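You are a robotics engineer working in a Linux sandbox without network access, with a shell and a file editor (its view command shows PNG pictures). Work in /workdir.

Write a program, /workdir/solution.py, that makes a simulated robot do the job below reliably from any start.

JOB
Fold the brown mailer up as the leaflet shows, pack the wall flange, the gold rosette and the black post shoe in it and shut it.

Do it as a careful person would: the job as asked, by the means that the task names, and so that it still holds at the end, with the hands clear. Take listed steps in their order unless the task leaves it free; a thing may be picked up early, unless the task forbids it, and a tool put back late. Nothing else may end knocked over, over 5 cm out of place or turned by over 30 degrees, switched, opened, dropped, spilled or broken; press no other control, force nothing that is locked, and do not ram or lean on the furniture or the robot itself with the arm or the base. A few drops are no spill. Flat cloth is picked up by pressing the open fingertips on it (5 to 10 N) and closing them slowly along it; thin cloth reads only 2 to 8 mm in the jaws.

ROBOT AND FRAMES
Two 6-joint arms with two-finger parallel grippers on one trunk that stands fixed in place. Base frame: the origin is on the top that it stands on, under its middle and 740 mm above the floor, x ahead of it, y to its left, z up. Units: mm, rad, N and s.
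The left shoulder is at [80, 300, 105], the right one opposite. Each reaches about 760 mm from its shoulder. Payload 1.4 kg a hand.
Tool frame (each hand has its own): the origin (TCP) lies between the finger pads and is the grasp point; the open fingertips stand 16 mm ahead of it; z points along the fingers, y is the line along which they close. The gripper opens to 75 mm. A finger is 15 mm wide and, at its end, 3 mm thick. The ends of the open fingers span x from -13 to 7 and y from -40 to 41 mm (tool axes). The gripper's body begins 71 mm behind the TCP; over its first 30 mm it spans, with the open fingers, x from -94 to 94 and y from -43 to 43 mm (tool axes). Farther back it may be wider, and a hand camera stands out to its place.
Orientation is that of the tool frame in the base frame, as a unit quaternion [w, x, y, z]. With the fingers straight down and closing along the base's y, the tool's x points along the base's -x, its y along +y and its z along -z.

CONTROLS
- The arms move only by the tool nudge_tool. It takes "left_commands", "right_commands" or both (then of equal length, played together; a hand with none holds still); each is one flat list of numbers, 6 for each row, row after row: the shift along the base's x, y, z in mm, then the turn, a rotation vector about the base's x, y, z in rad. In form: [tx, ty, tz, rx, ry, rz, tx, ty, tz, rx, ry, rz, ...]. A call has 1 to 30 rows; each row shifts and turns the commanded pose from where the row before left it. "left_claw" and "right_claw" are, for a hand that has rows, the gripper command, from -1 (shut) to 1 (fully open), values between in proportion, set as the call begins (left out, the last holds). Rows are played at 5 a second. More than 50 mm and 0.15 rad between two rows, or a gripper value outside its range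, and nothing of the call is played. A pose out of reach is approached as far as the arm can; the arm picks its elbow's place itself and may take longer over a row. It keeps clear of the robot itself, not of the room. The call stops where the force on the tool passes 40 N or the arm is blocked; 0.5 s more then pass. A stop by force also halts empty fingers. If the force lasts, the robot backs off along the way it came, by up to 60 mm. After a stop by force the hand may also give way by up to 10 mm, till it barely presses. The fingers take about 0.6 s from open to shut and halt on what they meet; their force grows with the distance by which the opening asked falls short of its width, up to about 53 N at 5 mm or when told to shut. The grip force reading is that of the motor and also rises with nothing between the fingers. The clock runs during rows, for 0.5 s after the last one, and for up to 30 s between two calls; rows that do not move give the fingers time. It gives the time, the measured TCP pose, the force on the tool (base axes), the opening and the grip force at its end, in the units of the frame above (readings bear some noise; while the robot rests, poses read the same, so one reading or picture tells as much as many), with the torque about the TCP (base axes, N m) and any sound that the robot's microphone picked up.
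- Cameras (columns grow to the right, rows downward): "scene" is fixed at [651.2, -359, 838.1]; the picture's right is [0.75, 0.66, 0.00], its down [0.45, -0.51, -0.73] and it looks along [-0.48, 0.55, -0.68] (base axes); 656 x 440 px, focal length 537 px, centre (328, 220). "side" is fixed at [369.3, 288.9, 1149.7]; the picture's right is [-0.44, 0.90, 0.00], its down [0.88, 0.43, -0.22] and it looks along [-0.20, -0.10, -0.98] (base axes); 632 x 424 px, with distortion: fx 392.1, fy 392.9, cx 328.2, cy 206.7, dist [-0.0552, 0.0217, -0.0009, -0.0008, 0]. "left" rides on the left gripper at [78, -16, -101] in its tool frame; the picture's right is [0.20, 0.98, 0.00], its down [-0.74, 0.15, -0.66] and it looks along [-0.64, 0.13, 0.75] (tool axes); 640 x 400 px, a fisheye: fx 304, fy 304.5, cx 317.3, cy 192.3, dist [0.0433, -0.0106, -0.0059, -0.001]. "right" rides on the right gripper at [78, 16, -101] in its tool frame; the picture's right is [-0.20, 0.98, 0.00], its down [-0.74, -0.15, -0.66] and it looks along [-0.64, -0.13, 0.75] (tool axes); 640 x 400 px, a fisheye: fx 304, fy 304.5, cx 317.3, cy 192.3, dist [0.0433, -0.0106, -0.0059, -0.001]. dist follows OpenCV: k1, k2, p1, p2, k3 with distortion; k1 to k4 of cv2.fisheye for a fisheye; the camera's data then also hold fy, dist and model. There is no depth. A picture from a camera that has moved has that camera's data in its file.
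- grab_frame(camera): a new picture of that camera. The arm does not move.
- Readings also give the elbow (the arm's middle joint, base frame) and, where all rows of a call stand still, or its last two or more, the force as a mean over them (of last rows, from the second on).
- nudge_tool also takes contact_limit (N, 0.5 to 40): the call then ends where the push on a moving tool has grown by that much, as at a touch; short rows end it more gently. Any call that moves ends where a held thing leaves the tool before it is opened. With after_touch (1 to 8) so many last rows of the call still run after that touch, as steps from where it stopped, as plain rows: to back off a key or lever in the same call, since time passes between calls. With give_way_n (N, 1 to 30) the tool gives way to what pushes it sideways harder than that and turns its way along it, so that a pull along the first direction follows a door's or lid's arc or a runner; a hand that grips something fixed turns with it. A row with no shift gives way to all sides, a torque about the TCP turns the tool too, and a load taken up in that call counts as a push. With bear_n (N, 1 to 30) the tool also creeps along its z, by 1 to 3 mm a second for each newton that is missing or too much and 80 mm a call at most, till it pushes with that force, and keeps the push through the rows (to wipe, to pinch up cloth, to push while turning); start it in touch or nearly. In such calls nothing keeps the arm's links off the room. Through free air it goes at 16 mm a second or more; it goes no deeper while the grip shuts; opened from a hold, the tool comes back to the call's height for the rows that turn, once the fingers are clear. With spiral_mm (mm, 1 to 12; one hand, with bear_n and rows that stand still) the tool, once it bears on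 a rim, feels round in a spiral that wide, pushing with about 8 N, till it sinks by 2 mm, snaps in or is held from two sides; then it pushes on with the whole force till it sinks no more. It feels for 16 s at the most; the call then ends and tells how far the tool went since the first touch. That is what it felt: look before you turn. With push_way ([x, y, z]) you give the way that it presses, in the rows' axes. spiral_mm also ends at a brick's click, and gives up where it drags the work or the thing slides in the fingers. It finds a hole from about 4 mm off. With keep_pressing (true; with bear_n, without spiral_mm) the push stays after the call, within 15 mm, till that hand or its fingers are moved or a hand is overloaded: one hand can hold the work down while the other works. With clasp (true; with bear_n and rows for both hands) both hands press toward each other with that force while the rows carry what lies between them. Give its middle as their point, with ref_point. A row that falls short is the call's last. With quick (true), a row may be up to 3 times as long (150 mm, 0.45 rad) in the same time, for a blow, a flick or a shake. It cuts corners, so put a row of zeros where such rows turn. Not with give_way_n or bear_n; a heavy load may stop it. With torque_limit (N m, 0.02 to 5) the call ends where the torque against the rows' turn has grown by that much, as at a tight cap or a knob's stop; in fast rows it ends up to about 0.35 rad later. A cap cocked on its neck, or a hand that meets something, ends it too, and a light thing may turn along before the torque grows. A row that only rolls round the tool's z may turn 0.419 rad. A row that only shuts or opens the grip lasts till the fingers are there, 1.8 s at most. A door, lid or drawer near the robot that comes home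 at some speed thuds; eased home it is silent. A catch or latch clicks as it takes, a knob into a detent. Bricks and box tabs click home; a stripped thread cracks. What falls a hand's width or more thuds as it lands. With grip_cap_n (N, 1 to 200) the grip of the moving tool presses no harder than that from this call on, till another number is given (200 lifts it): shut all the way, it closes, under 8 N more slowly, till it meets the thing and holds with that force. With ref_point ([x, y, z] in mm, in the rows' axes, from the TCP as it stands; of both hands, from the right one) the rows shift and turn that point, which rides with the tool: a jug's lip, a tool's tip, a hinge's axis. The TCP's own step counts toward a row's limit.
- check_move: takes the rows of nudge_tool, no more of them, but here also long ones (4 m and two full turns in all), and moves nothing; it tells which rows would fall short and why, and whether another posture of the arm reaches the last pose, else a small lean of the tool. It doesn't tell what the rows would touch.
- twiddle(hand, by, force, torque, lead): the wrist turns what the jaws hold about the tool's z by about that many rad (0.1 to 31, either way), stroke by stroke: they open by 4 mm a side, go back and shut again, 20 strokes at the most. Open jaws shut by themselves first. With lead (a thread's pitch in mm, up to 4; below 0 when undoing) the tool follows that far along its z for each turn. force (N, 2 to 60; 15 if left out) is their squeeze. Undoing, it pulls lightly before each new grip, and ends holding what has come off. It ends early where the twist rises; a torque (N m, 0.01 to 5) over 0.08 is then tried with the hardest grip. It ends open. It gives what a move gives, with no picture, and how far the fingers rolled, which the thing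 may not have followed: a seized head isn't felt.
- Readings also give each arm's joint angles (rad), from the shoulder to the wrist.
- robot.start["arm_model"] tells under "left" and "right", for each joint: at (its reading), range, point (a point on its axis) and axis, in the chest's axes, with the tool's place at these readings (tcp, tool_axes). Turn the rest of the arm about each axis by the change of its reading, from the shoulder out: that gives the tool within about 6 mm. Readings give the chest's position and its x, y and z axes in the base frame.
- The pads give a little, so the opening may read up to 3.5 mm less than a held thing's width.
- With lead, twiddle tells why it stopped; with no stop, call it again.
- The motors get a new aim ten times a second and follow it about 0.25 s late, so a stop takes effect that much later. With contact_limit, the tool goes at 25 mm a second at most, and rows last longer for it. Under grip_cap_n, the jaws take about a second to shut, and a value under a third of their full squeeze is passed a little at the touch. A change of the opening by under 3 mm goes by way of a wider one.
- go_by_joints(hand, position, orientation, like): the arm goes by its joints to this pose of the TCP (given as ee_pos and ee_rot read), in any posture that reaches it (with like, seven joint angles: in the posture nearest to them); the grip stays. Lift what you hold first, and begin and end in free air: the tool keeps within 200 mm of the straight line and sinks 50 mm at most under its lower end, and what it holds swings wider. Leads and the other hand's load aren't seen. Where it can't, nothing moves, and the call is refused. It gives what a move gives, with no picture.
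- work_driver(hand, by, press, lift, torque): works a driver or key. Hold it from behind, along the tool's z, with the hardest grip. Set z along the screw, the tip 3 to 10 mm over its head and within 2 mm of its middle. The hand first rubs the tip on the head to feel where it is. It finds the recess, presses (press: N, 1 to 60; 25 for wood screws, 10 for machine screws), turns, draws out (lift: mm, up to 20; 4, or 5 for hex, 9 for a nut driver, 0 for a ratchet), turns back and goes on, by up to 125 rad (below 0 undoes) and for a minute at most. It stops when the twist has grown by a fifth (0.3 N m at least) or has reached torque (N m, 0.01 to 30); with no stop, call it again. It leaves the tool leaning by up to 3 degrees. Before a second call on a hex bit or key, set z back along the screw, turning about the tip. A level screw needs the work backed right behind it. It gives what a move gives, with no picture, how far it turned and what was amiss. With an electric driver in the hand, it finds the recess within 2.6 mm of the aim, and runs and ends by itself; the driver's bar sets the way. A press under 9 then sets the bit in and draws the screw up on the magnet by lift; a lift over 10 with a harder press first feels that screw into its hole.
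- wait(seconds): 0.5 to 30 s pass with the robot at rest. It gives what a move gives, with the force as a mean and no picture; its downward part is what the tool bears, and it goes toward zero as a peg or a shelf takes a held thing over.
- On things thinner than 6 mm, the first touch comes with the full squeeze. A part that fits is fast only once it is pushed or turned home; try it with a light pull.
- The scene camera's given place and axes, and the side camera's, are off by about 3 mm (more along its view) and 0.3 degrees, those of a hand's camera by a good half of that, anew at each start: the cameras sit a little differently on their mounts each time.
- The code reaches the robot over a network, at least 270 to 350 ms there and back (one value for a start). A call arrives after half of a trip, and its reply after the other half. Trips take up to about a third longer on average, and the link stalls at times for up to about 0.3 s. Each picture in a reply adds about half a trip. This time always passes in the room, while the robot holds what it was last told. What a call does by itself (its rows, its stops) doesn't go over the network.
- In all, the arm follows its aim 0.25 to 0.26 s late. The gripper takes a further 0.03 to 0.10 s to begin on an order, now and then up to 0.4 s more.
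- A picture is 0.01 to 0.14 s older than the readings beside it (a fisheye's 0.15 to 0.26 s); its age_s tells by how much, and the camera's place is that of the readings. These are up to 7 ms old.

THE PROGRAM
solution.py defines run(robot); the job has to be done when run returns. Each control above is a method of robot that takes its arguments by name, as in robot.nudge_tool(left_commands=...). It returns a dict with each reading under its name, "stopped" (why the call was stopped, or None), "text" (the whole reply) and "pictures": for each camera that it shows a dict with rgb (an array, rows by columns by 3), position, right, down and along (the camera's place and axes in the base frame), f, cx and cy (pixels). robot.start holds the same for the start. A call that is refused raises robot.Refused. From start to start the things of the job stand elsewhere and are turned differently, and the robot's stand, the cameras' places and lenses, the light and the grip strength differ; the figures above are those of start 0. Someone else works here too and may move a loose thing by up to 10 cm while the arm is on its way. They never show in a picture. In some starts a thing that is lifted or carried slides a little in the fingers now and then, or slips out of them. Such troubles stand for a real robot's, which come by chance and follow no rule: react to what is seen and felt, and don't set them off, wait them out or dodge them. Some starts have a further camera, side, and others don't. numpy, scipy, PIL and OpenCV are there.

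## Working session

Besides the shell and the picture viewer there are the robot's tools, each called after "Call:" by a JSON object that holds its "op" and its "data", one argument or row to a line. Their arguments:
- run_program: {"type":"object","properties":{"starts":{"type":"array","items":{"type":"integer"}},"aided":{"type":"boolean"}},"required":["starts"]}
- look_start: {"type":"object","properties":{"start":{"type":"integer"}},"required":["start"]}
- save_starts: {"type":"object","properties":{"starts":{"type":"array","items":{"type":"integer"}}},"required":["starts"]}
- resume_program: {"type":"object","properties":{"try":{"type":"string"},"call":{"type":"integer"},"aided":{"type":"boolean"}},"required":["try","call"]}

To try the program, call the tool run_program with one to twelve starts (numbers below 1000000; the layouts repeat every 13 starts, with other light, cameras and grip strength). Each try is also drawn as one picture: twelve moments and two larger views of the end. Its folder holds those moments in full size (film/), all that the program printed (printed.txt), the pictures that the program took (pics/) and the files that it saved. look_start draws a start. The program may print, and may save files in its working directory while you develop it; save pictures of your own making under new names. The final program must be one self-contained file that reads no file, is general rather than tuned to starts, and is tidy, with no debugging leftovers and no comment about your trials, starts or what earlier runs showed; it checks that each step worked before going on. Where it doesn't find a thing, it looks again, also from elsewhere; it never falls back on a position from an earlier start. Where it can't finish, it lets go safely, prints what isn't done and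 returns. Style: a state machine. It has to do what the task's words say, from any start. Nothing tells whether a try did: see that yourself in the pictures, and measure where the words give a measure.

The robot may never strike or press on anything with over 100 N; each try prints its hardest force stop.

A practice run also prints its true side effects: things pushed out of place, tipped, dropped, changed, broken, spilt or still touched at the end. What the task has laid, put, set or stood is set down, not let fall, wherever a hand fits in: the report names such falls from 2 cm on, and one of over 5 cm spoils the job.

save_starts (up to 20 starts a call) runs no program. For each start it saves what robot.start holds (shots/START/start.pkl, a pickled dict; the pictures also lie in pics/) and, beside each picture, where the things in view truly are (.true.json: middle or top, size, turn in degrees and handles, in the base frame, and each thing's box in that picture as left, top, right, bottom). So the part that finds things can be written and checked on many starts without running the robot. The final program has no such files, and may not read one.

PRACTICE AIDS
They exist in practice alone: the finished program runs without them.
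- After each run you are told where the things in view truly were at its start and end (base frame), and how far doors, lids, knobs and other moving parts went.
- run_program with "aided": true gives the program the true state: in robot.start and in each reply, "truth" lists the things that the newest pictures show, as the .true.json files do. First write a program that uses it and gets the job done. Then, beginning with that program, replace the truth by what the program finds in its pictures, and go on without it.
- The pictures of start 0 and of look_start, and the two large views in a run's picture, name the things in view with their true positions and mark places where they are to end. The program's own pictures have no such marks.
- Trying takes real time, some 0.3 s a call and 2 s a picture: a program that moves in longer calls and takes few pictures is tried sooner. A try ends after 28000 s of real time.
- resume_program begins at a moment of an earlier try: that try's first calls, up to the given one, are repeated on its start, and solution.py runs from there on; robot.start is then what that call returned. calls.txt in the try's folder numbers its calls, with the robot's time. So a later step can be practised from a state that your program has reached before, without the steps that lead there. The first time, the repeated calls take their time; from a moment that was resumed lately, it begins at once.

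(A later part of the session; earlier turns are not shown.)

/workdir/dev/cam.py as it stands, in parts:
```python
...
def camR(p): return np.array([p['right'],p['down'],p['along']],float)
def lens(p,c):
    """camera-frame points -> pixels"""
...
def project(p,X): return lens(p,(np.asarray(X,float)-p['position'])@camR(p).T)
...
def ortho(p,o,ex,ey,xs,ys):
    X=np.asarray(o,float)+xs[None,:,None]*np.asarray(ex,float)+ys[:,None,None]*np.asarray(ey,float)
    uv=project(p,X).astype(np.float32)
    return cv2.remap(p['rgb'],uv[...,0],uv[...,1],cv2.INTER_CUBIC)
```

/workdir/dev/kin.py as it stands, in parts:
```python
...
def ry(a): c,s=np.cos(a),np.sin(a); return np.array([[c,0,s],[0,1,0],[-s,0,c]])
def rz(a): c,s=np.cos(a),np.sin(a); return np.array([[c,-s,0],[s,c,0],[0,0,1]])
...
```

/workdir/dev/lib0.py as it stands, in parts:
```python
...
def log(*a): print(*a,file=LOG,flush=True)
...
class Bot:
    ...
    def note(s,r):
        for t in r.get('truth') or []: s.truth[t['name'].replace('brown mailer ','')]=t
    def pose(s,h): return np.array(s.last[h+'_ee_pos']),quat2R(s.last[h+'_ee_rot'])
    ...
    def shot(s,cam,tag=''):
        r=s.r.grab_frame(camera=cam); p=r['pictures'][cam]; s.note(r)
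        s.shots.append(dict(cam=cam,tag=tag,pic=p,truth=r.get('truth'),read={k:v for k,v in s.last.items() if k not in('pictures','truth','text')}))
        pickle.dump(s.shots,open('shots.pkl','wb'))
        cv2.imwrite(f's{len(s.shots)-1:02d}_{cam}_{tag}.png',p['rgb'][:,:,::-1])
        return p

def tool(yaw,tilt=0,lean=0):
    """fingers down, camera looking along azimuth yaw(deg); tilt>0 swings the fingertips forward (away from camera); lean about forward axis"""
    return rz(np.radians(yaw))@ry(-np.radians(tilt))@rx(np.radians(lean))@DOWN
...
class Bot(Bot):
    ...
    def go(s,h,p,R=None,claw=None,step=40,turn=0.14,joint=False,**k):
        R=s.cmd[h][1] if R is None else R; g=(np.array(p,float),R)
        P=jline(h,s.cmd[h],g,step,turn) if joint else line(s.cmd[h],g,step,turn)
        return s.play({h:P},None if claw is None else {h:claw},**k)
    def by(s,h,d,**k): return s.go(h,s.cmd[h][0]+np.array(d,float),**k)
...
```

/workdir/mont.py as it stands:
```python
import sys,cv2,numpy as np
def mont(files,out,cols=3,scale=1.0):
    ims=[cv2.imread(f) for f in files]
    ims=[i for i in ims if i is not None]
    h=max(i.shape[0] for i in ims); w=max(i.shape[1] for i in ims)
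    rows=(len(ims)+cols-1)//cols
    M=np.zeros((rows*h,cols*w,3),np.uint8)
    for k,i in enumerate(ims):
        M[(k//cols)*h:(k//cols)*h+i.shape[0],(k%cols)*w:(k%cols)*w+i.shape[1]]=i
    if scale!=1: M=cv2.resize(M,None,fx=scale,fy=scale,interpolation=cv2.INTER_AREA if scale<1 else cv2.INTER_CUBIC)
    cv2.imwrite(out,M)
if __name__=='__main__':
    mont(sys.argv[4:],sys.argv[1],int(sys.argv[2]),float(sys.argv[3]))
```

View /workdir/v/a.png

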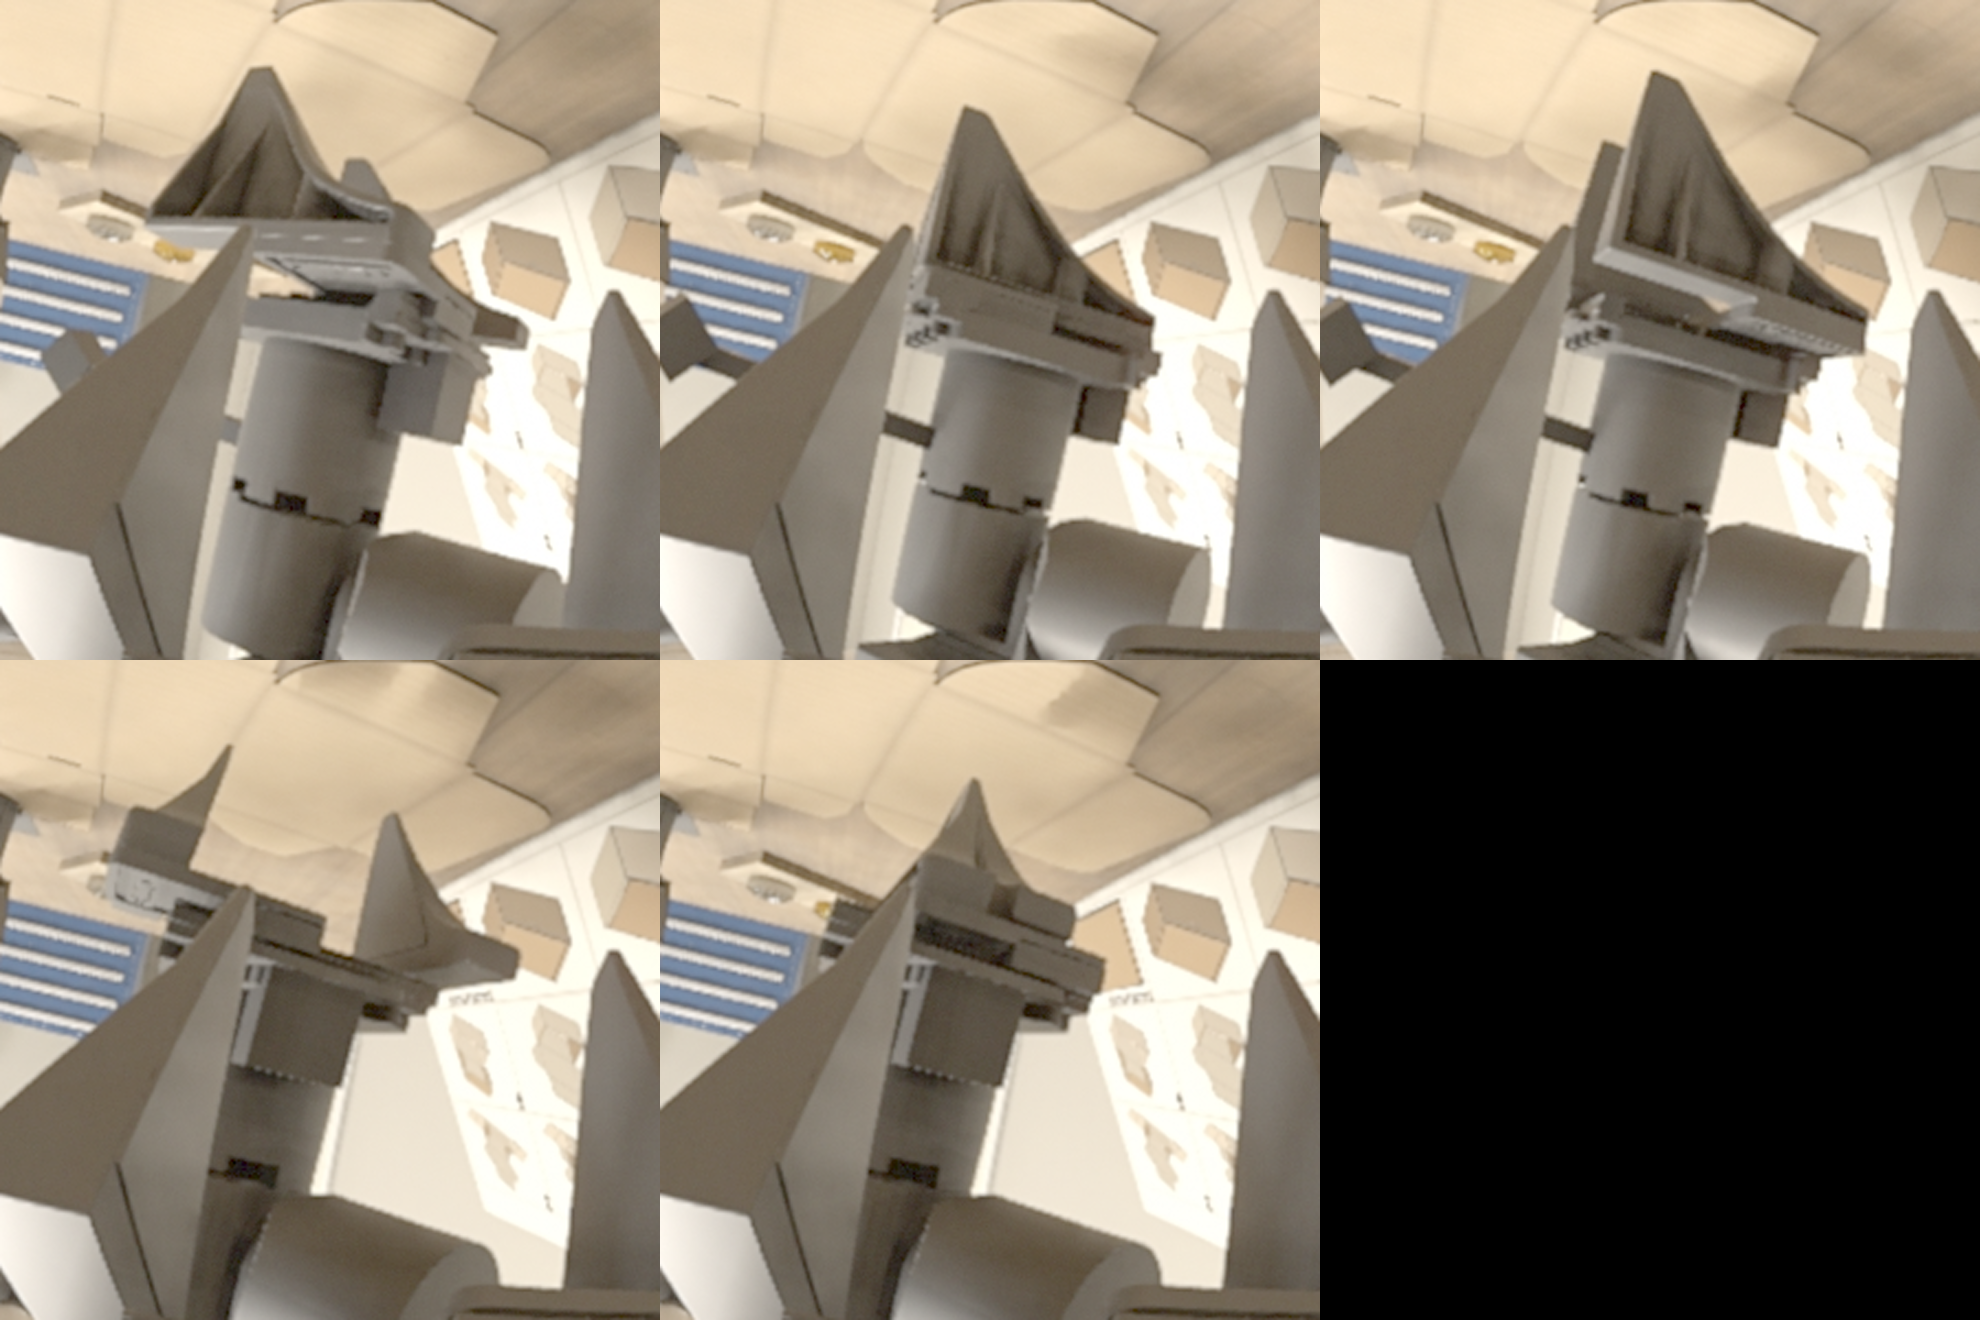

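View /workdir/v/b.png

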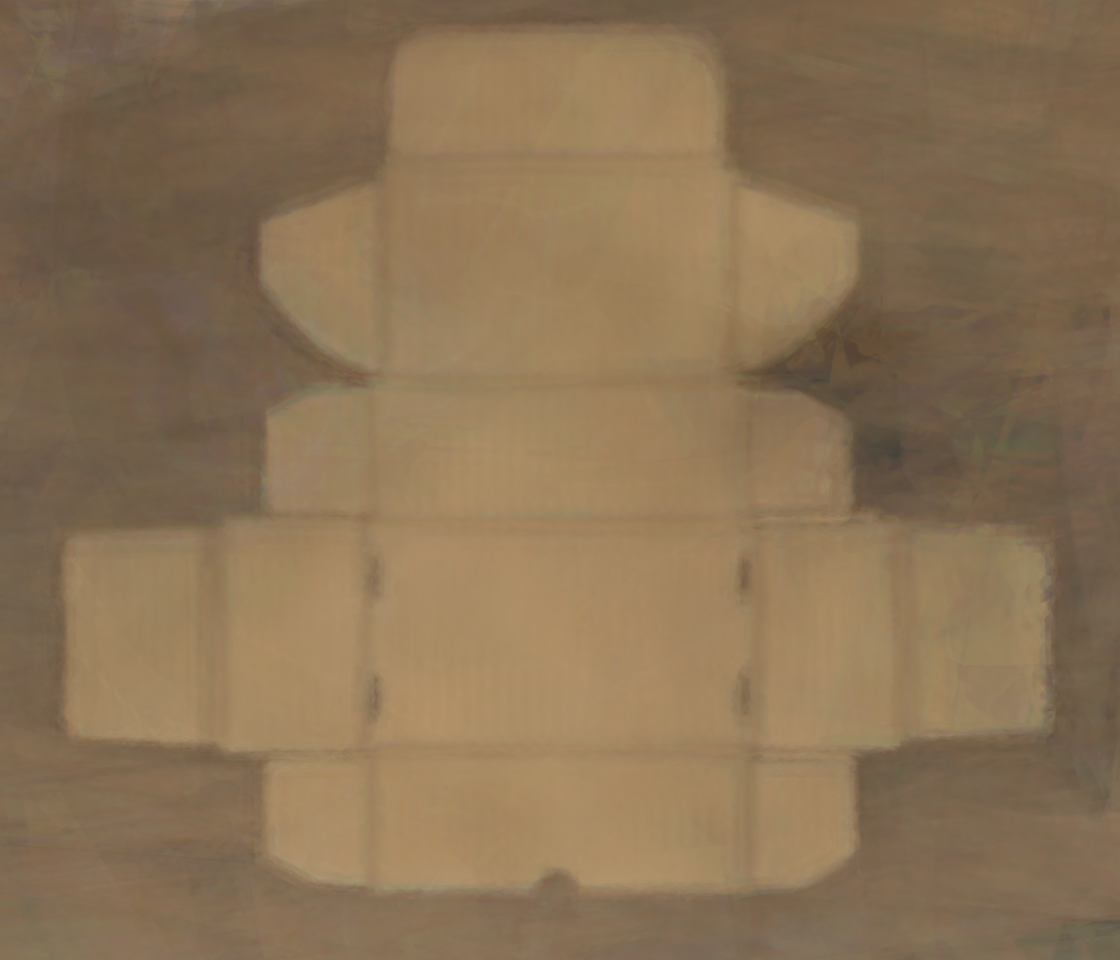

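```bash
cd /workdir/dev; cat >> lib0.py <<'E'

def unit(v): v=np.asarray(v,float); return v/np.linalg.norm(v)
SHORT={'brown mailer':'base','front wall':'F','back wall':'B','lid':'lid','tuck flap':'tuck','left front ear':'LFe','right front ear':'RFe','left back ear':'LBe','right back ear':'RBe','left outer wall':'Lo','left wall top':'Lt','left inner wall':'Li','right outer wall':'Ro','right wall top':'Rt','right inner wall':'Ri','left lid wing':'Lw','right lid wing':'Rw'}
class Bot(Bot):
    def state(s,cam='side',tag=''):
        s.shot(cam,tag); t={x['name'].replace('brown mailer ',''):x for x in s.shots[-1]['truth']}
        m=s.truth['brown mailer']
        log('   STATE',len(s.shots)-1,tag,m['centre'],m['yaw'],m['tilt'],{SHORT[n]:round(x['now']) for n,x in t.items() if 'now' in x and abs(x['now'])>0.6})
        s.frame()
    def frame(s):
        m=s.truth['brown mailer']; s.O=np.array([*m['centre'][:2],0.]); s.B=rz(np.radians(m['yaw']))
    def W(s,p): return s.O+s.B@np.array(p,float)
    def tp(s,p,R,tip):
        """pose (world) with the tool point tip at blank point p and blank-frame orientation R"""
        R=s.B@R; return s.W(p)-R@np.array(tip,float),R
    def touch(s,h,d=30,lim=4,**k):
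        return s.by(h,[0,0,-d],step=5,contact_limit=lim,**k)
E
cat > ../solution.py <<'E'
import sys; sys.path.insert(0,'/workdir/dev')
from lib0 import *
def run(robot):
    b=Bot(robot); b.frame()
    L,R='left','right'
    b.go(R,*b.tp([20,10,60],tool(150),[0,0,16]),joint=True)
    b.go(R,*b.tp([20,10,12],tool(150),[0,0,16])); b.touch(R); b.by(R,[0,0,-12])
    T=tool(90,0,0); T=ry(np.radians(-30))@T; tip=[-3,37.5,16]
    b.go(L,*b.tp([-265,0,50],T,tip),joint=True)
    b.go(L,*b.tp([-265,0,12],T,tip)); b.shot(L,'pre'); b.touch(L); b.by(L,[0,0,-2]); b.shot(L,'down')
    z0=(b.cmd[L][0]+b.cmd[L][1]@tip)[2]; log('z0',z0)
    b.go(L,*b.tp([-238,0,z0],T,tip),step=5); b.state(); b.shot(L,'push')
    b.go(L,*b.tp([-238,0,z0+8],T,tip),step=3); b.state(); b.shot(L,'up1')
    b.go(L,*b.tp([-235,0,z0+18],T,tip),step=3); b.state(); b.shot(L,'up2')
    b.go(L,*b.tp([-220,0,z0+25],T,tip),step=3); b.state(); b.shot(L,'up3')
    b.go(L,*b.tp([-190,0,z0+35],T,tip),step=3); b.state(); b.shot(L,'up4')
    b.go(L,*b.tp([-260,0,z0+35],T,tip),step=10); b.state(); b.shot(L,'back')
E
```

```text
(no output)
```

Call:
{"op": "run_program", "data": {
  "starts": [12],
  "aided": true
}}

```text
start 12: the program ran to its end; ended at 37 s after 28 calls; force stops 0; side effects: none; picture: runs/005_start12/film.png
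truly, at the start (base frame, mm): brown mailer middle [132.0, -75.0, 2.0], turned -97.0 degrees; wall flange middle [171.0, -455.0, 24.0], turned -122.0 degrees; brown mailer inside top [136.0, -76.0, 3.0], turned -97.0 degrees; gold rosette middle [243.0, -500.0, 24.0], turned -122.0 degrees; black post shoe middle [315.0, -545.0, 23.0], turned -122.0 degrees; order board middle [243.0, -500.0, 8.0], turned -122.0 degrees; brown mailer left lid wing middle [326.0, 16.0, 2.0], turned to 0.0 degrees (shut 90.0, open 0.0); brown mailer left inner wall middle [157.0, 134.0, 2.0], turned to 0.0 degrees (shut 90.0, open 0.0); brown mailer left back ear middle [236.0, 33.0, 2.0], turned to 0.0 degrees (shut 90.0, open 0.0); brown mailer left wall top middle [152.0, 96.0, 2.0], turned to 0.0 degrees (shut 90.0, open 0.0); brown mailer left outer wall middle [148.0, 58.0, 2.0], turned to -0.0 degrees (shut 90.0, open 0.0); brown mailer right inner wall middle [108.0, -285.0, 2.0], turned to 0.0 degrees (shut 90.0, open 0.0); brown mailer right wall top middle [112.0, -247.0, 2.0], turned to 0.0 degrees (shut 90.0, open 0.0); brown mailer lid middle [314.0, -97.0, 2.0], turned to -0.0 degrees (shut 90.0, open 0.0); brown mailer tuck flap middle [400.0, -107.0, 2.0], turned to -0.0 degrees (shut 90.0, open 0.0); leaflet middle [540.0, -106.0, 133.0], turned -89.0 degrees
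truly, at the end (base frame, mm): brown mailer middle [132.0, -75.0, 2.0], turned -97.0 degrees; wall flange middle [171.0, -455.0, 24.0], turned -122.0 degrees; brown mailer inside top [136.0, -76.0, 3.0], turned -97.0 degrees; gold rosette middle [243.0, -500.0, 24.0], turned -122.0 degrees; black post shoe middle [315.0, -545.0, 23.0], turned -122.0 degrees; brown mailer left inner wall middle [157.0, 134.0, 2.0], turned to -0.0 degrees (shut 90.0, open 0.0); brown mailer back wall middle [224.0, -86.0, 2.0], turned to -0.0 degrees (shut 90.0, open 0.0); brown mailer left wall top middle [152.0, 96.0, 2.0], turned to -0.0 degrees (shut 90.0, open 0.0); brown mailer front wall middle [41.0, -65.0, 2.0], turned to 0.0 degrees (shut 90.0, open 0.0); brown mailer right outer wall middle [117.0, -209.0, 2.0], turned to 0.0 degrees (shut 90.0, open 0.0); brown mailer left outer wall middle [148.0, 58.0, 2.0], turned to 0.0 degrees (shut 90.0, open 0.0); brown mailer right back ear middle [208.0, -205.0, 2.0], turned to 0.0 degrees (shut 90.0, open 0.0); brown mailer right front ear middle [28.0, -184.0, 2.0], turned to 0.0 degrees (shut 90.0, open 0.0); brown mailer right wall top middle [112.0, -247.0, 2.0], turned to -0.0 degrees (shut 90.0, open 0.0); brown mailer left front ear middle [56.0, 54.0, 2.0], turned to 0.0 degrees (shut 90.0, open 0.0); brown mailer left back ear middle [236.0, 33.0, 2.0], turned to 0.0 degrees (shut 90.0, open 0.0)
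truly, parts that move: brown mailer left lid wing turns from 90 (shut) to 0 (open) degrees: 0 at the start, 0 to 0 on the way, 0 at the end; brown mailer left inner wall turns from 90 (shut) to 0 (open) degrees: 0 at the start, 0 to 0 on the way, -0 at the end; brown mailer left back ear turns from 90 (shut) to 0 (open) degrees: 0 at the start, 0 to 0 on the way, 0 at the end; brown mailer left wall top turns from 90 (shut) to 0 (open) degrees: 0 at the start, 0 to 0 on the way, -0 at the end; brown mailer left outer wall turns from 90 (shut) to 0 (open) degrees: -0 at the start, -0 to -0 on the way, 0 at the end; brown mailer right inner wall turns from 90 (shut) to 0 (open) degrees: 0 at the start, 0 to 0 on the way, 0 at the end; brown mailer right wall top turns from 90 (shut) to 0 (open) degrees: 0 at the start, 0 to 0 on the way, -0 at the end; brown mailer lid turns from 90 (shut) to 0 (open) degrees: -0 at the start, -0 to -0 on the way, -0 at the end
```

```bash
cd /workdir; cat > last.sh <<'E'
#!/bin/bash
# usage: last.sh [cols scale glob]
d=$(ls -d /workdir/runs/* | tail -1); echo $d
cut -c1-${W:-260} $d/log.txt | sed -e 's/the force on the tool changed by as much.*/touch/' | grep -E "${G:-.}"
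[ -n "$1" ] && python3 /workdir/mont.py /workdir/v/a.png $1 $2 $d/s${3:-??_*}.png
E
chmod +x last.sh; ./last.sh 3 0.8 '??_left*'
```

```text
/workdir/runs/005_start12
1 4.9 right [139.1, -97.5, 74.9] F [0.8, -0.2, 0.2] w 74.9 {}
2 6.2 right [140.0, -95.4, 29.1] F [-0.9, -0.2, 1.0] w 74.9 {}
3 7.8 right [138.3, -96.5, 22.8] F [-1.0, 0.6, -0.4] w 74.9 {'stopped': "stopped in row 4 (right hand): touch
4 8.8 right [139.0, -96.2, 21.9] F [1.6, 0.6, 11.1] w 74.8 {}
5 11.3 left [160.3, 164.9, 85.0] F [2.0, 0.2, 0.6] w 75.0 {}
6 12.4 left [160.2, 164.4, 46.6] F [0.2, 0.0, 1.8] w 75.0 {}
7 14.8 left [158.4, 164.6, 32.3] F [1.2, -0.2, 0.5] w 75.0 {'stopped': "stopped in row 5 (left hand): touch
8 15.9 left [158.7, 164.6, 31.9] F [0.4, 1.7, 2.5] w 75.0 {}
z0 -2.1613306555260294
9 18.6 left [159.0, 158.4, 29.2] F [2.5, 13.3, 19.8] w 75.0 {}
   STATE 2  [132.0, -75.0, 2.0] -97.0 0 {}
10 21.3 left [155.7, 140.4, 35.2] F [2.0, 1.2, 0.4] w 75.0 {}
   STATE 4  [132.0, -75.0, 2.0] -97.0 0 {}
11 24.1 left [155.5, 135.9, 44.8] F [0.2, 0.6, -1.1] w 75.0 {}
   STATE 6  [132.0, -75.0, 2.0] -97.0 0 {}
12 27.3 left [150.4, 119.9, 54.3] F [-0.2, 0.1, -0.4] w 75.0 {}
   STATE 8  [132.0, -75.0, 2.0] -97.0 0 {}
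13 31.6 left [146.9, 89.2, 64.3] F [-1.4, 1.7, 0.5] w 75.0 {}
   STATE 10  [132.0, -75.0, 2.0] -97.0 0 {}
14 35.2 left [159.2, 158.2, 64.5] F [1.1, -1.3, -0.3] w 75.0 {}
   STATE 12  [132.0, -75.0, 2.0] -97.0 0 {}
```

View /workdir/v/a.png

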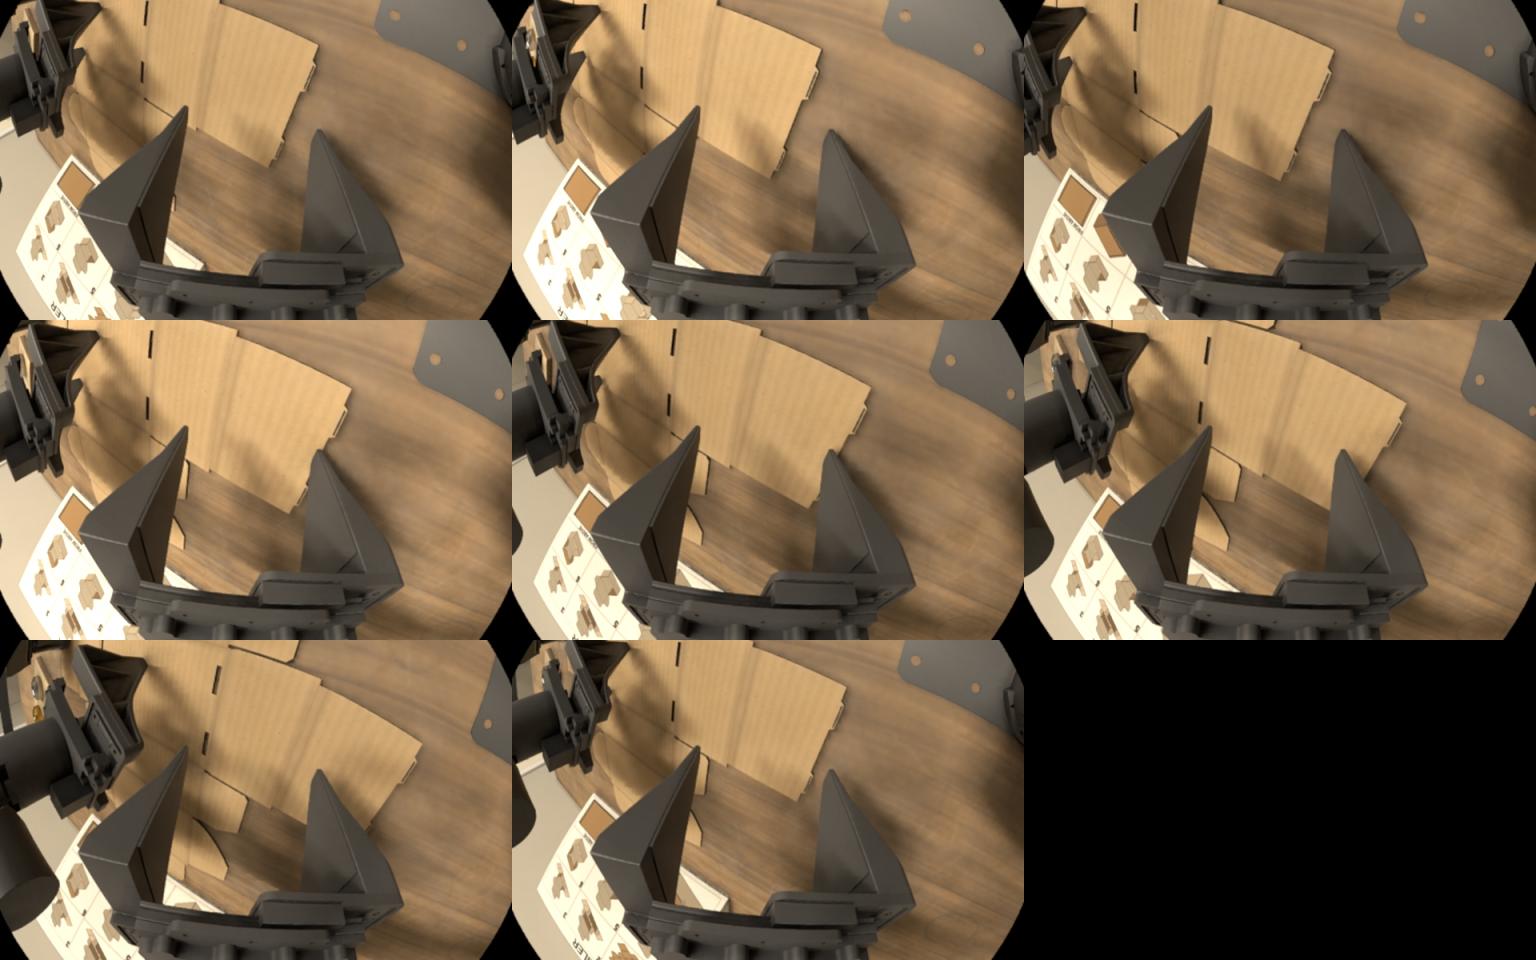

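```bash
cd /workdir/dev; cat > t2.py <<'E'
import pickle,json,glob
from cam import *
from kin import *
from scipy.ndimage import map_coordinates
half=[(0,-117),(7,-120),(10,-127),(95,-127),(122,-126),(147,-108),(147,-58),(98,-57),(169,-56.5),(169,-53),(176,-53),(246,-49),(246,49),(176,53),(169,53),(169,56.5),(98,57),(147,58),(147,108),(122,126),(90,128),(108,136),(127,150),(149,178),(149,207),(88,231),(87,237),(83,237),(81,285),(77,296),(66,301),(0,301)]
import sys,os
if os.path.exists('half.json'): half=json.load(open('half.json'))
poly=np.array(half+[(-x,y) for x,y in half[::-1]],float)
pts=[];nr=[]
for a,b in zip(poly,np.roll(poly,-1,0)):
    L=np.linalg.norm(b-a)
    if L<8: continue
    d=(b-a)/L
    for t in np.arange(3,L-2,4):
        q=a+d*t
        if 50<abs(q[1])<60 and 95<abs(q[0])<150: continue
        pts.append([*q,3]); nr.append([d[1],-d[0],0])
pts=np.array(pts); nr=np.array(nr)
def fit(p,O,B):
    g=cv2.GaussianBlur(p['rgb'].astype(np.float32),(0,0),0.8); g=np.log(g[...,0]+g[...,1]+10)
    dark=cv2.dilate(((p['rgb'][...,0].astype(int)-p['rgb'][...,2]<18)).astype(np.uint8),np.ones((5,5)))
    R=camR(p)@B; c=B.T@(p['position']-O); R0,c0=R.copy(),c.copy()
    for rng in (25,25,16,10,6,4,3,2,2):
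        f=lambda x,X: lens(p,(X-c-x[:3])@(R@Ro.from_rotvec(x[3:]/200).as_matrix().T).T)
        z=np.zeros(6); uv=f(z,pts); t=f(z,pts+np.cross([0,0,1],nr))-uv; n=np.stack([t[:,1],-t[:,0]],1); n/=np.linalg.norm(n,axis=1)[:,None]+1e-9
        n*=np.sign(((f(z,pts+nr)-uv)*n).sum(1))[:,None]
        s=np.arange(-rng,rng+.1,.25); S=uv[:,None]+s[None,:,None]*n[:,None]
        G=lambda S:map_coordinates(g,[S[...,1],S[...,0]],order=1,mode='nearest')
        e=G(S-n[:,None])-G(S+n[:,None]); D=map_coordinates(dark,[S[...,1],S[...,0]],order=0,mode='constant',cval=1); e[D>0]=0
        k=e.argmax(1); r=s[k]; ok=(e.max(1)>0.12)&(k>0)&(k<len(s)-1)
        J=np.stack([((f(np.eye(6)[i]*.1,pts)-uv)*n).sum(1)*10 for i in range(6)],1)[ok]; r=r[ok]; x=np.zeros(6)
        for it in range(15):
            w=1/(1+((r-J@x)/max(.6,rng/5))**2)**2 if it else np.ones(len(r))
            x=np.linalg.solve(J.T@(J*w[:,None])+np.eye(6)*(.02*rng**2 if rng>8 else .01),J.T@(w*r))
        c=c+x[:3]; R=R@Ro.from_rotvec(x[3:]/200).as_matrix().T
    q=dict(p); q['position']=c; q['right'],q['down'],q['along']=R
    return q,ok.sum(),np.median(abs(r)),B@(c-c0),np.degrees(B@Ro.from_matrix(R.T@R0).as_rotvec()),dark
np.set_printoptions(precision=1,suppress=True)
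acc=[];O=np.array([132,-75,0.]);B=rz(np.radians(-97))
xs=np.arange(-270,270,1/3);ys=np.arange(320,-150,-1/3)
for run,idx in(('004',range(6)),('005',(0,1,3,5,7,9,11,13))):
  S=pickle.load(open(glob.glob(f'../runs/{run}*/shots.pkl')[0],'rb'))
  for i in idx:
    q,n,res,dc,dr,dark=fit(S[i]['pic'],O,B)
    rd=S[i]['read']; p=S[i]['pic']
    tcp=B@(q['position']+camR(q).T@(camR(p)@(rd['left_ee_pos']-p['position'])))+O
    print(run,i,n,res,'dcam',dc,'rot',dr,'dtcp',tcp-rd['left_ee_pos'])
    im=ortho(q,[0,0,3],[1,0,0],[0,1,0],xs,ys).astype(np.float32)
    X=np.stack([*np.meshgrid(xs,ys),np.full((len(ys),len(xs)),3)],-1); uv=project(q,X).astype(np.float32)
    v=cv2.remap(1-dark,uv[...,0],uv[...,1],0)*(q['position'][2]/np.linalg.norm(X-q['position'],axis=-1)**2)**4
    if run=='004': acc.append((im*v[...,None],v))
m=sum(a for a,v in acc)/(sum(v for a,v in acc)[...,None]+1e-30)
m=m.astype(np.uint8)[:,:,::-1].copy()
for x,y in poly: cv2.circle(m,(int((x+270)*3),int((320-y)*3)),2,(0,0,255),-1)
cv2.imwrite('../v/b.png',m)
E
python3 t2.py
```

```text
004 0 241 0.25 dcam [-5.1 -0.3 -1.6] rot [0.1 1.1 3.1] dtcp [-3.4  2.1 -2.5]
004 1 188 0.25 dcam [-5.8 -0.7 -2.3] rot [1.2 0.9 3.2] dtcp [-3.8  3.7 -4.3]
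004 2 201 0.25 dcam [ 1.6 -0.1 -3.4] rot [0.7 1.1 2.4] dtcp [-1.2  4.4 -4.7]
004 3 133 0.5 dcam [ 0.6 -3.  -2.3] rot [0.2 1.9 2.4] dtcp [-2.1  1.5 -5.7]
004 4 78 0.5 dcam [10.8  4.1 -5.8] rot [-1.4  2.5 -1.4] dtcp [ 4.5  1.3 -4.4]
004 5 224 0.25 dcam [-3.3  1.3 -4.5] rot [-0.4  1.2  2.7] dtcp [-1.7  1.4 -4.4]
005 0 94 0.5 dcam [-3.5 -6.8 -7.5] rot [ 1.3 -1.8  2.9] dtcp [ 1.6 -0.9 -6. ]
005 1 105 0.25 dcam [5.2 1.4 0.7] rot [-1.4  2.5  2.2] dtcp [ 2.8  1.8 -1.2]
005 3 114 0.25 dcam [ 4.7  2.7 -0.1] rot [-0.6  2.   2.3] dtcp [ 2.5  4.6 -2.4]
005 5 119 0.25 dcam [ 3.3  1.3 -1.1] rot [-0.6  1.8  1.9] dtcp [ 1.6  2.8 -3. ]
005 7 109 0.25 dcam [-1.6 -2.2 -7.6] rot [ 0.9 -1.2  2.2] dtcp [ 2.   2.1 -6.7]
005 9 119 0.25 dcam [3.1 0.7 2.2] rot [-0.1  2.1  1.9] dtcp [ 1.1  2.9 -0.3]
005 11 150 0.25 dcam [ 3.2 -0.1  3.1] rot [0.6 2.3 2. ] dtcp [ 1.   3.5 -0.1]
005 13 141 0.25 dcam [ 2.  -0.8 -2.3] rot [-0.9  1.3  2.1] dtcp [ 1.5  0.4 -3.2]
```

View /workdir/v/b.png

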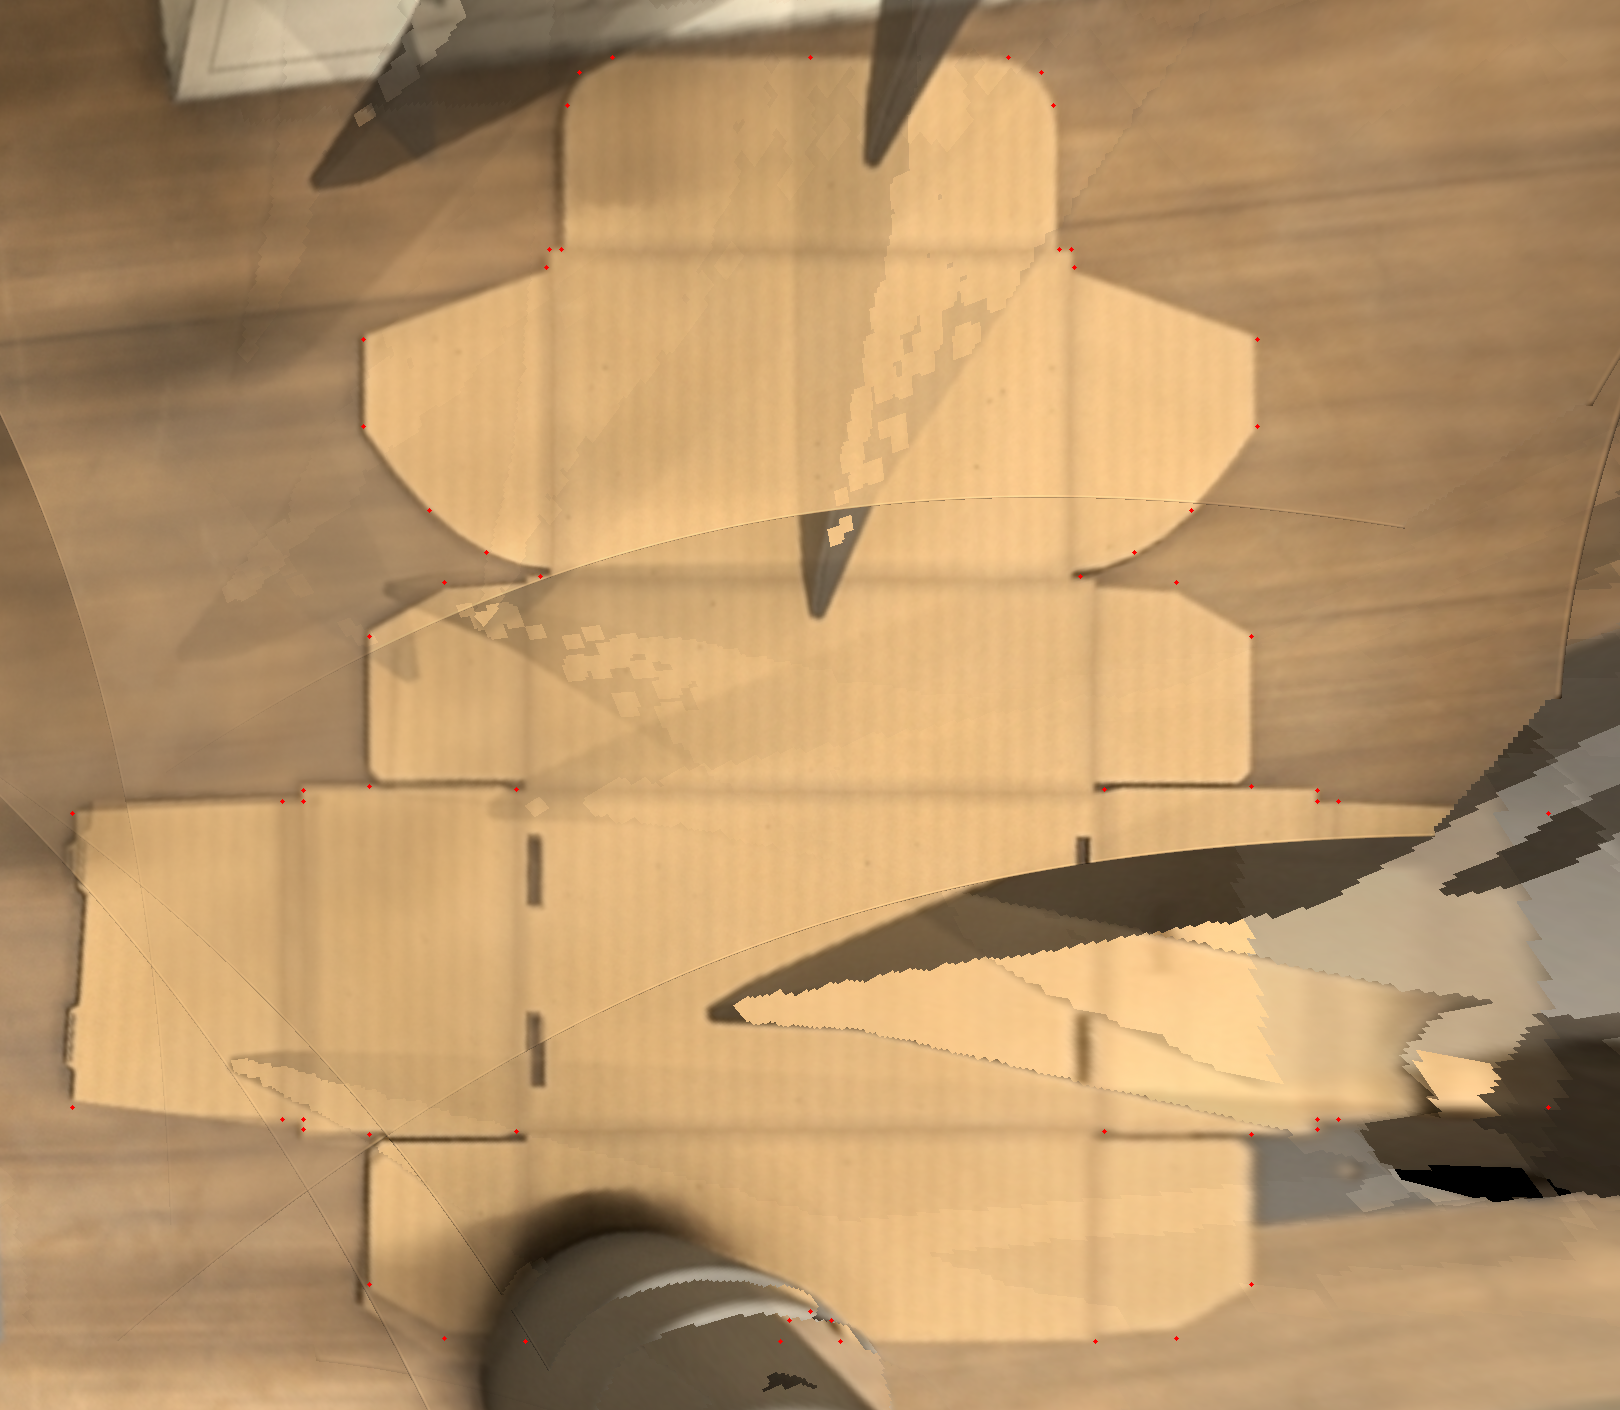

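```bash
cd /workdir/dev; cat > ../solution.py <<'E'
import sys; sys.path.insert(0,'/workdir/dev')
from lib0 import *
def run(robot):
    b=Bot(robot); b.frame()
    L,R='left','right'
    b.go(R,*b.tp([20,10,60],tool(150),[0,0,16]),joint=True)
    b.go(R,*b.tp([20,10,12],tool(150),[0,0,16])); b.touch(R); b.by(R,[0,0,-12])
    T=tool(90,0,0); T=ry(np.radians(-12))@T; tip=[-3,37.5,16]
    b.go(L,*b.tp([-249,0,50],T,tip),joint=True)
    b.go(L,*b.tp([-249,0,12],T,tip)); b.touch(L); b.shot(L,'down')
    z0=(b.cmd[L][0]+b.cmd[L][1]@tip)[2]; log('z0',z0)
    b.go(L,*b.tp([-240,0,z0],T,tip),step=3)
    b.go(L,*b.tp([-232,0,z0],T,tip),step=3); b.state(); b.shot(L,'push')
    b.go(L,*b.tp([-232,0,z0+8],T,tip),step=3); b.state(); b.shot(L,'up1')
    b.go(L,*b.tp([-230,0,z0+18],T,tip),step=3); b.state(); b.shot(L,'up2')
    b.go(L,*b.tp([-215,0,z0+25],T,tip),step=3); b.state(); b.shot(L,'up3')
    b.go(L,*b.tp([-190,0,z0+35],T,tip),step=3); b.state(); b.shot(L,'up4')
    b.go(L,*b.tp([-260,0,z0+35],T,tip),step=10); b.state(); b.shot(L,'back')
E
```

```text
(no output)
```

Call:
{"op": "run_program", "data": {
  "starts": [12],
  "aided": true
}}

```text
start 12: the program ran to its end; ended at 36 s after 27 calls; force stops 0; side effects: none; picture: runs/006_start12/film.png
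truly, at the start (base frame, mm): brown mailer middle [132.0, -75.0, 2.0], turned -97.0 degrees; wall flange middle [171.0, -455.0, 24.0], turned -122.0 degrees; brown mailer inside top [136.0, -76.0, 3.0], turned -97.0 degrees; gold rosette middle [243.0, -500.0, 24.0], turned -122.0 degrees; black post shoe middle [315.0, -545.0, 23.0], turned -122.0 degrees; order board middle [243.0, -500.0, 8.0], turned -122.0 degrees; brown mailer left lid wing middle [326.0, 16.0, 2.0], turned to 0.0 degrees (shut 90.0, open 0.0); brown mailer left inner wall middle [157.0, 134.0, 2.0], turned to 0.0 degrees (shut 90.0, open 0.0); brown mailer left back ear middle [236.0, 33.0, 2.0], turned to 0.0 degrees (shut 90.0, open 0.0); brown mailer left wall top middle [152.0, 96.0, 2.0], turned to 0.0 degrees (shut 90.0, open 0.0); brown mailer left outer wall middle [148.0, 58.0, 2.0], turned to -0.0 degrees (shut 90.0, open 0.0); brown mailer right inner wall middle [108.0, -285.0, 2.0], turned to 0.0 degrees (shut 90.0, open 0.0); brown mailer right wall top middle [112.0, -247.0, 2.0], turned to 0.0 degrees (shut 90.0, open 0.0); brown mailer lid middle [314.0, -97.0, 2.0], turned to -0.0 degrees (shut 90.0, open 0.0); brown mailer tuck flap middle [400.0, -107.0, 2.0], turned to -0.0 degrees (shut 90.0, open 0.0); leaflet middle [540.0, -106.0, 133.0], turned -89.0 degrees
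truly, at the end (base frame, mm): brown mailer middle [132.0, -81.0, 2.0], turned -96.0 degrees; wall flange middle [171.0, -455.0, 24.0], turned -122.0 degrees; brown mailer inside top [136.0, -81.0, 3.0], turned -96.0 degrees; gold rosette middle [243.0, -500.0, 24.0], turned -122.0 degrees; black post shoe middle [315.0, -545.0, 23.0], turned -122.0 degrees; brown mailer left inner wall middle [154.0, 129.0, 2.0], turned to -0.0 degrees (shut 90.0, open 0.0); brown mailer left wall top middle [150.0, 91.0, 2.0], turned to -0.0 degrees (shut 90.0, open 0.0); brown mailer back wall middle [224.0, -90.0, 2.0], turned to 0.0 degrees (shut 90.0, open 0.0); brown mailer front wall middle [41.0, -71.0, 2.0], turned to 0.0 degrees (shut 90.0, open 0.0); brown mailer left outer wall middle [146.0, 52.0, 2.0], turned to 0.0 degrees (shut 90.0, open 0.0); brown mailer right outer wall middle [118.0, -214.0, 2.0], turned to 0.0 degrees (shut 90.0, open 0.0); brown mailer right back ear middle [210.0, -210.0, 2.0], turned to 0.0 degrees (shut 90.0, open 0.0); brown mailer right front ear middle [30.0, -191.0, 2.0], turned to 0.0 degrees (shut 90.0, open 0.0); brown mailer left front ear middle [54.0, 48.0, 2.0], turned to 0.0 degrees (shut 90.0, open 0.0); brown mailer left back ear middle [235.0, 29.0, 2.0], turned to 0.0 degrees (shut 90.0, open 0.0); brown mailer right wall top middle [114.0, -253.0, 2.0], turned to -0.0 degrees (shut 90.0, open 0.0)
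truly, parts that move: brown mailer left lid wing turns from 90 (shut) to 0 (open) degrees: 0 at the start, 0 to 0 on the way, 0 at the end; brown mailer left inner wall turns from 90 (shut) to 0 (open) degrees: 0 at the start, 0 to 0 on the way, -0 at the end; brown mailer left back ear turns from 90 (shut) to 0 (open) degrees: 0 at the start, 0 to 0 on the way, 0 at the end; brown mailer left wall top turns from 90 (shut) to 0 (open) degrees: 0 at the start, 0 to 0 on the way, -0 at the end; brown mailer left outer wall turns from 90 (shut) to 0 (open) degrees: -0 at the start, -0 to -0 on the way, 0 at the end; brown mailer right inner wall turns from 90 (shut) to 0 (open) degrees: 0 at the start, 0 to 0 on the way, 0 at the end; brown mailer right wall top turns from 90 (shut) to 0 (open) degrees: 0 at the start, 0 to 0 on the way, -0 at the end; brown mailer lid turns from 90 (shut) to 0 (open) degrees: -0 at the start, -0 to -0 on the way, 0 at the end
```

```bash
cd /workdir; ./last.sh 4 0.6 '??_left*'
```

```text
/workdir/runs/006_start12
1 4.9 right [138.8, -96.7, 75.2] F [1.3, 1.1, 0.7] w 74.9 {}
2 6.2 right [139.5, -95.2, 28.6] F [-0.3, 0.6, 1.2] w 74.9 {}
3 7.8 right [138.1, -96.8, 23.2] F [-1.1, 0.7, -0.3] w 74.9 {'stopped': "stopped in row 4 (right hand): touch
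4 8.9 right [137.6, -96.0, 21.8] F [1.5, -1.2, 12.1] w 74.9 {}
5 11.6 left [156.4, 141.1, 75.5] F [1.9, -1.1, 0.6] w 75.0 {}
6 12.6 left [155.8, 139.5, 37.4] F [1.7, -1.2, 0.7] w 75.0 {}
7 14.4 left [155.2, 141.1, 24.6] F [-0.6, 0.4, -1.2] w 75.0 {'stopped': "stopped in row 5 (left hand): touch
z0 1.244137640016877
8 16.7 left [153.2, 136.2, 23.4] F [-0.7, 1.1, 0.1] w 75.0 {}
9 18.2 left [153.0, 133.9, 22.8] F [-0.9, 2.0, 0.1] w 75.0 {}
   STATE 1  [132.0, -75.0, 2.0] -97.0 0 {}
10 20.8 left [155.0, 123.9, 29.2] F [1.2, 0.0, -1.6] w 75.0 {}
   STATE 3  [132.0, -81.0, 2.0] -96.0 0 {}
11 23.7 left [151.4, 115.7, 40.0] F [-0.5, 0.5, 0.1] w 75.0 {}
   STATE 5  [132.0, -81.0, 2.0] -96.0 0 {}
12 26.9 left [147.4, 99.2, 49.7] F [0.0, 0.9, -1.1] w 75.0 {}
   STATE 7  [132.0, -81.0, 2.0] -96.0 0 {}
13 30.8 left [143.5, 74.4, 58.7] F [-0.6, 1.5, 0.0] w 75.0 {}
   STATE 9  [132.0, -81.0, 2.0] -96.0 0 {}
14 34.4 left [154.6, 142.4, 57.4] F [0.7, -0.7, 0.6] w 75.0 {}
   STATE 11  [132.0, -81.0, 2.0] -96.0 0 {}
```

View /workdir/v/a.png

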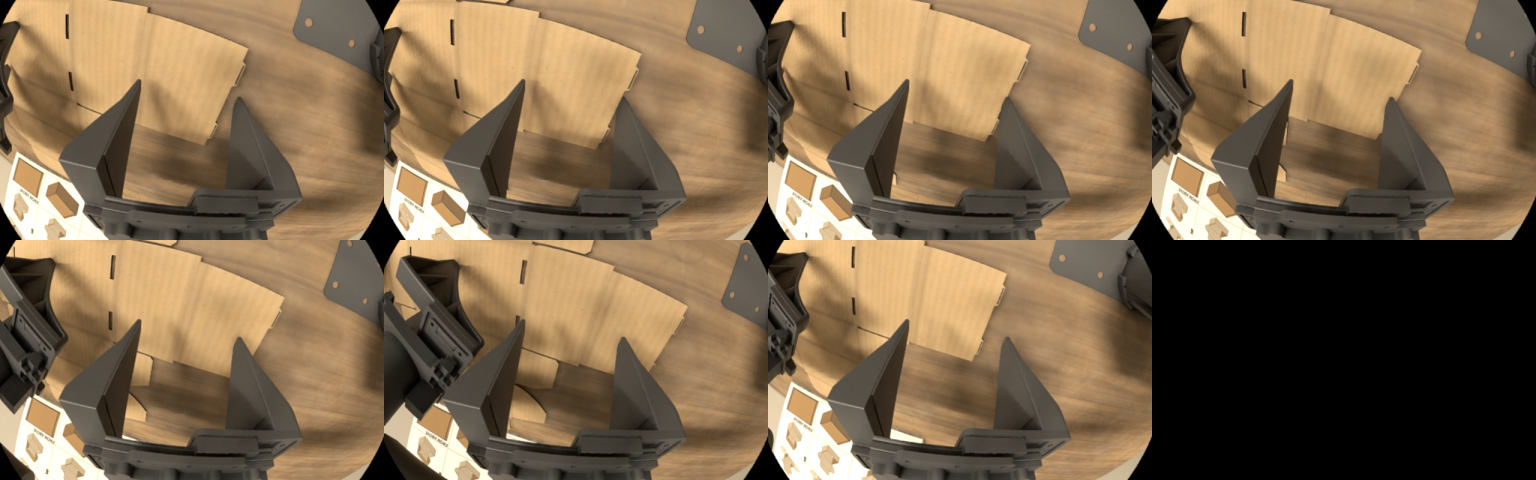

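```bash
cd /workdir/dev; cat > ../solution.py <<'E'
import sys; sys.path.insert(0,'/workdir/dev')
from lib0 import *
def run(robot):
    b=Bot(robot); b.frame()
    L,R='left','right'
    b.go(R,*b.tp([20,10,60],tool(120),[0,0,16]),joint=True)
    b.go(R,*b.tp([20,10,12],tool(120),[0,0,16])); b.touch(R); b.by(R,[0,0,-28])
    for lean in (0,15,35,55):
        log('== lean',lean)
        T=tool(90,0,0); T=ry(np.radians(-lean))@T; tip=[-3,37.5,16]
        if lean==0: T=tool(90); T=ry(np.radians(-5))@T
        b.go(L,*b.tp([-247,0,40],T,tip),joint=True)
        b.go(L,*b.tp([-247,0,12],T,tip)); b.touch(L)
        z0=(b.cmd[L][0]+b.cmd[L][1]@tip)[2]; log('z0',z0)
        b.go(L,*b.tp([-232,0,z0+1],T,tip),step=3)
        b.go(L,*b.tp([-218,0,z0+1],T,tip),step=3); b.shot(L,'push')
        b.go(L,*b.tp([-218,0,z0+7],T,tip),step=2); b.shot(L,'up1'); b.state()
        b.go(L,*b.tp([-218,0,z0+18],T,tip),step=3); b.shot(L,'up2'); b.state()
        b.go(L,*b.tp([-260,0,z0+35],T,tip),step=10); b.state()
E
```

```text
(no output)
```

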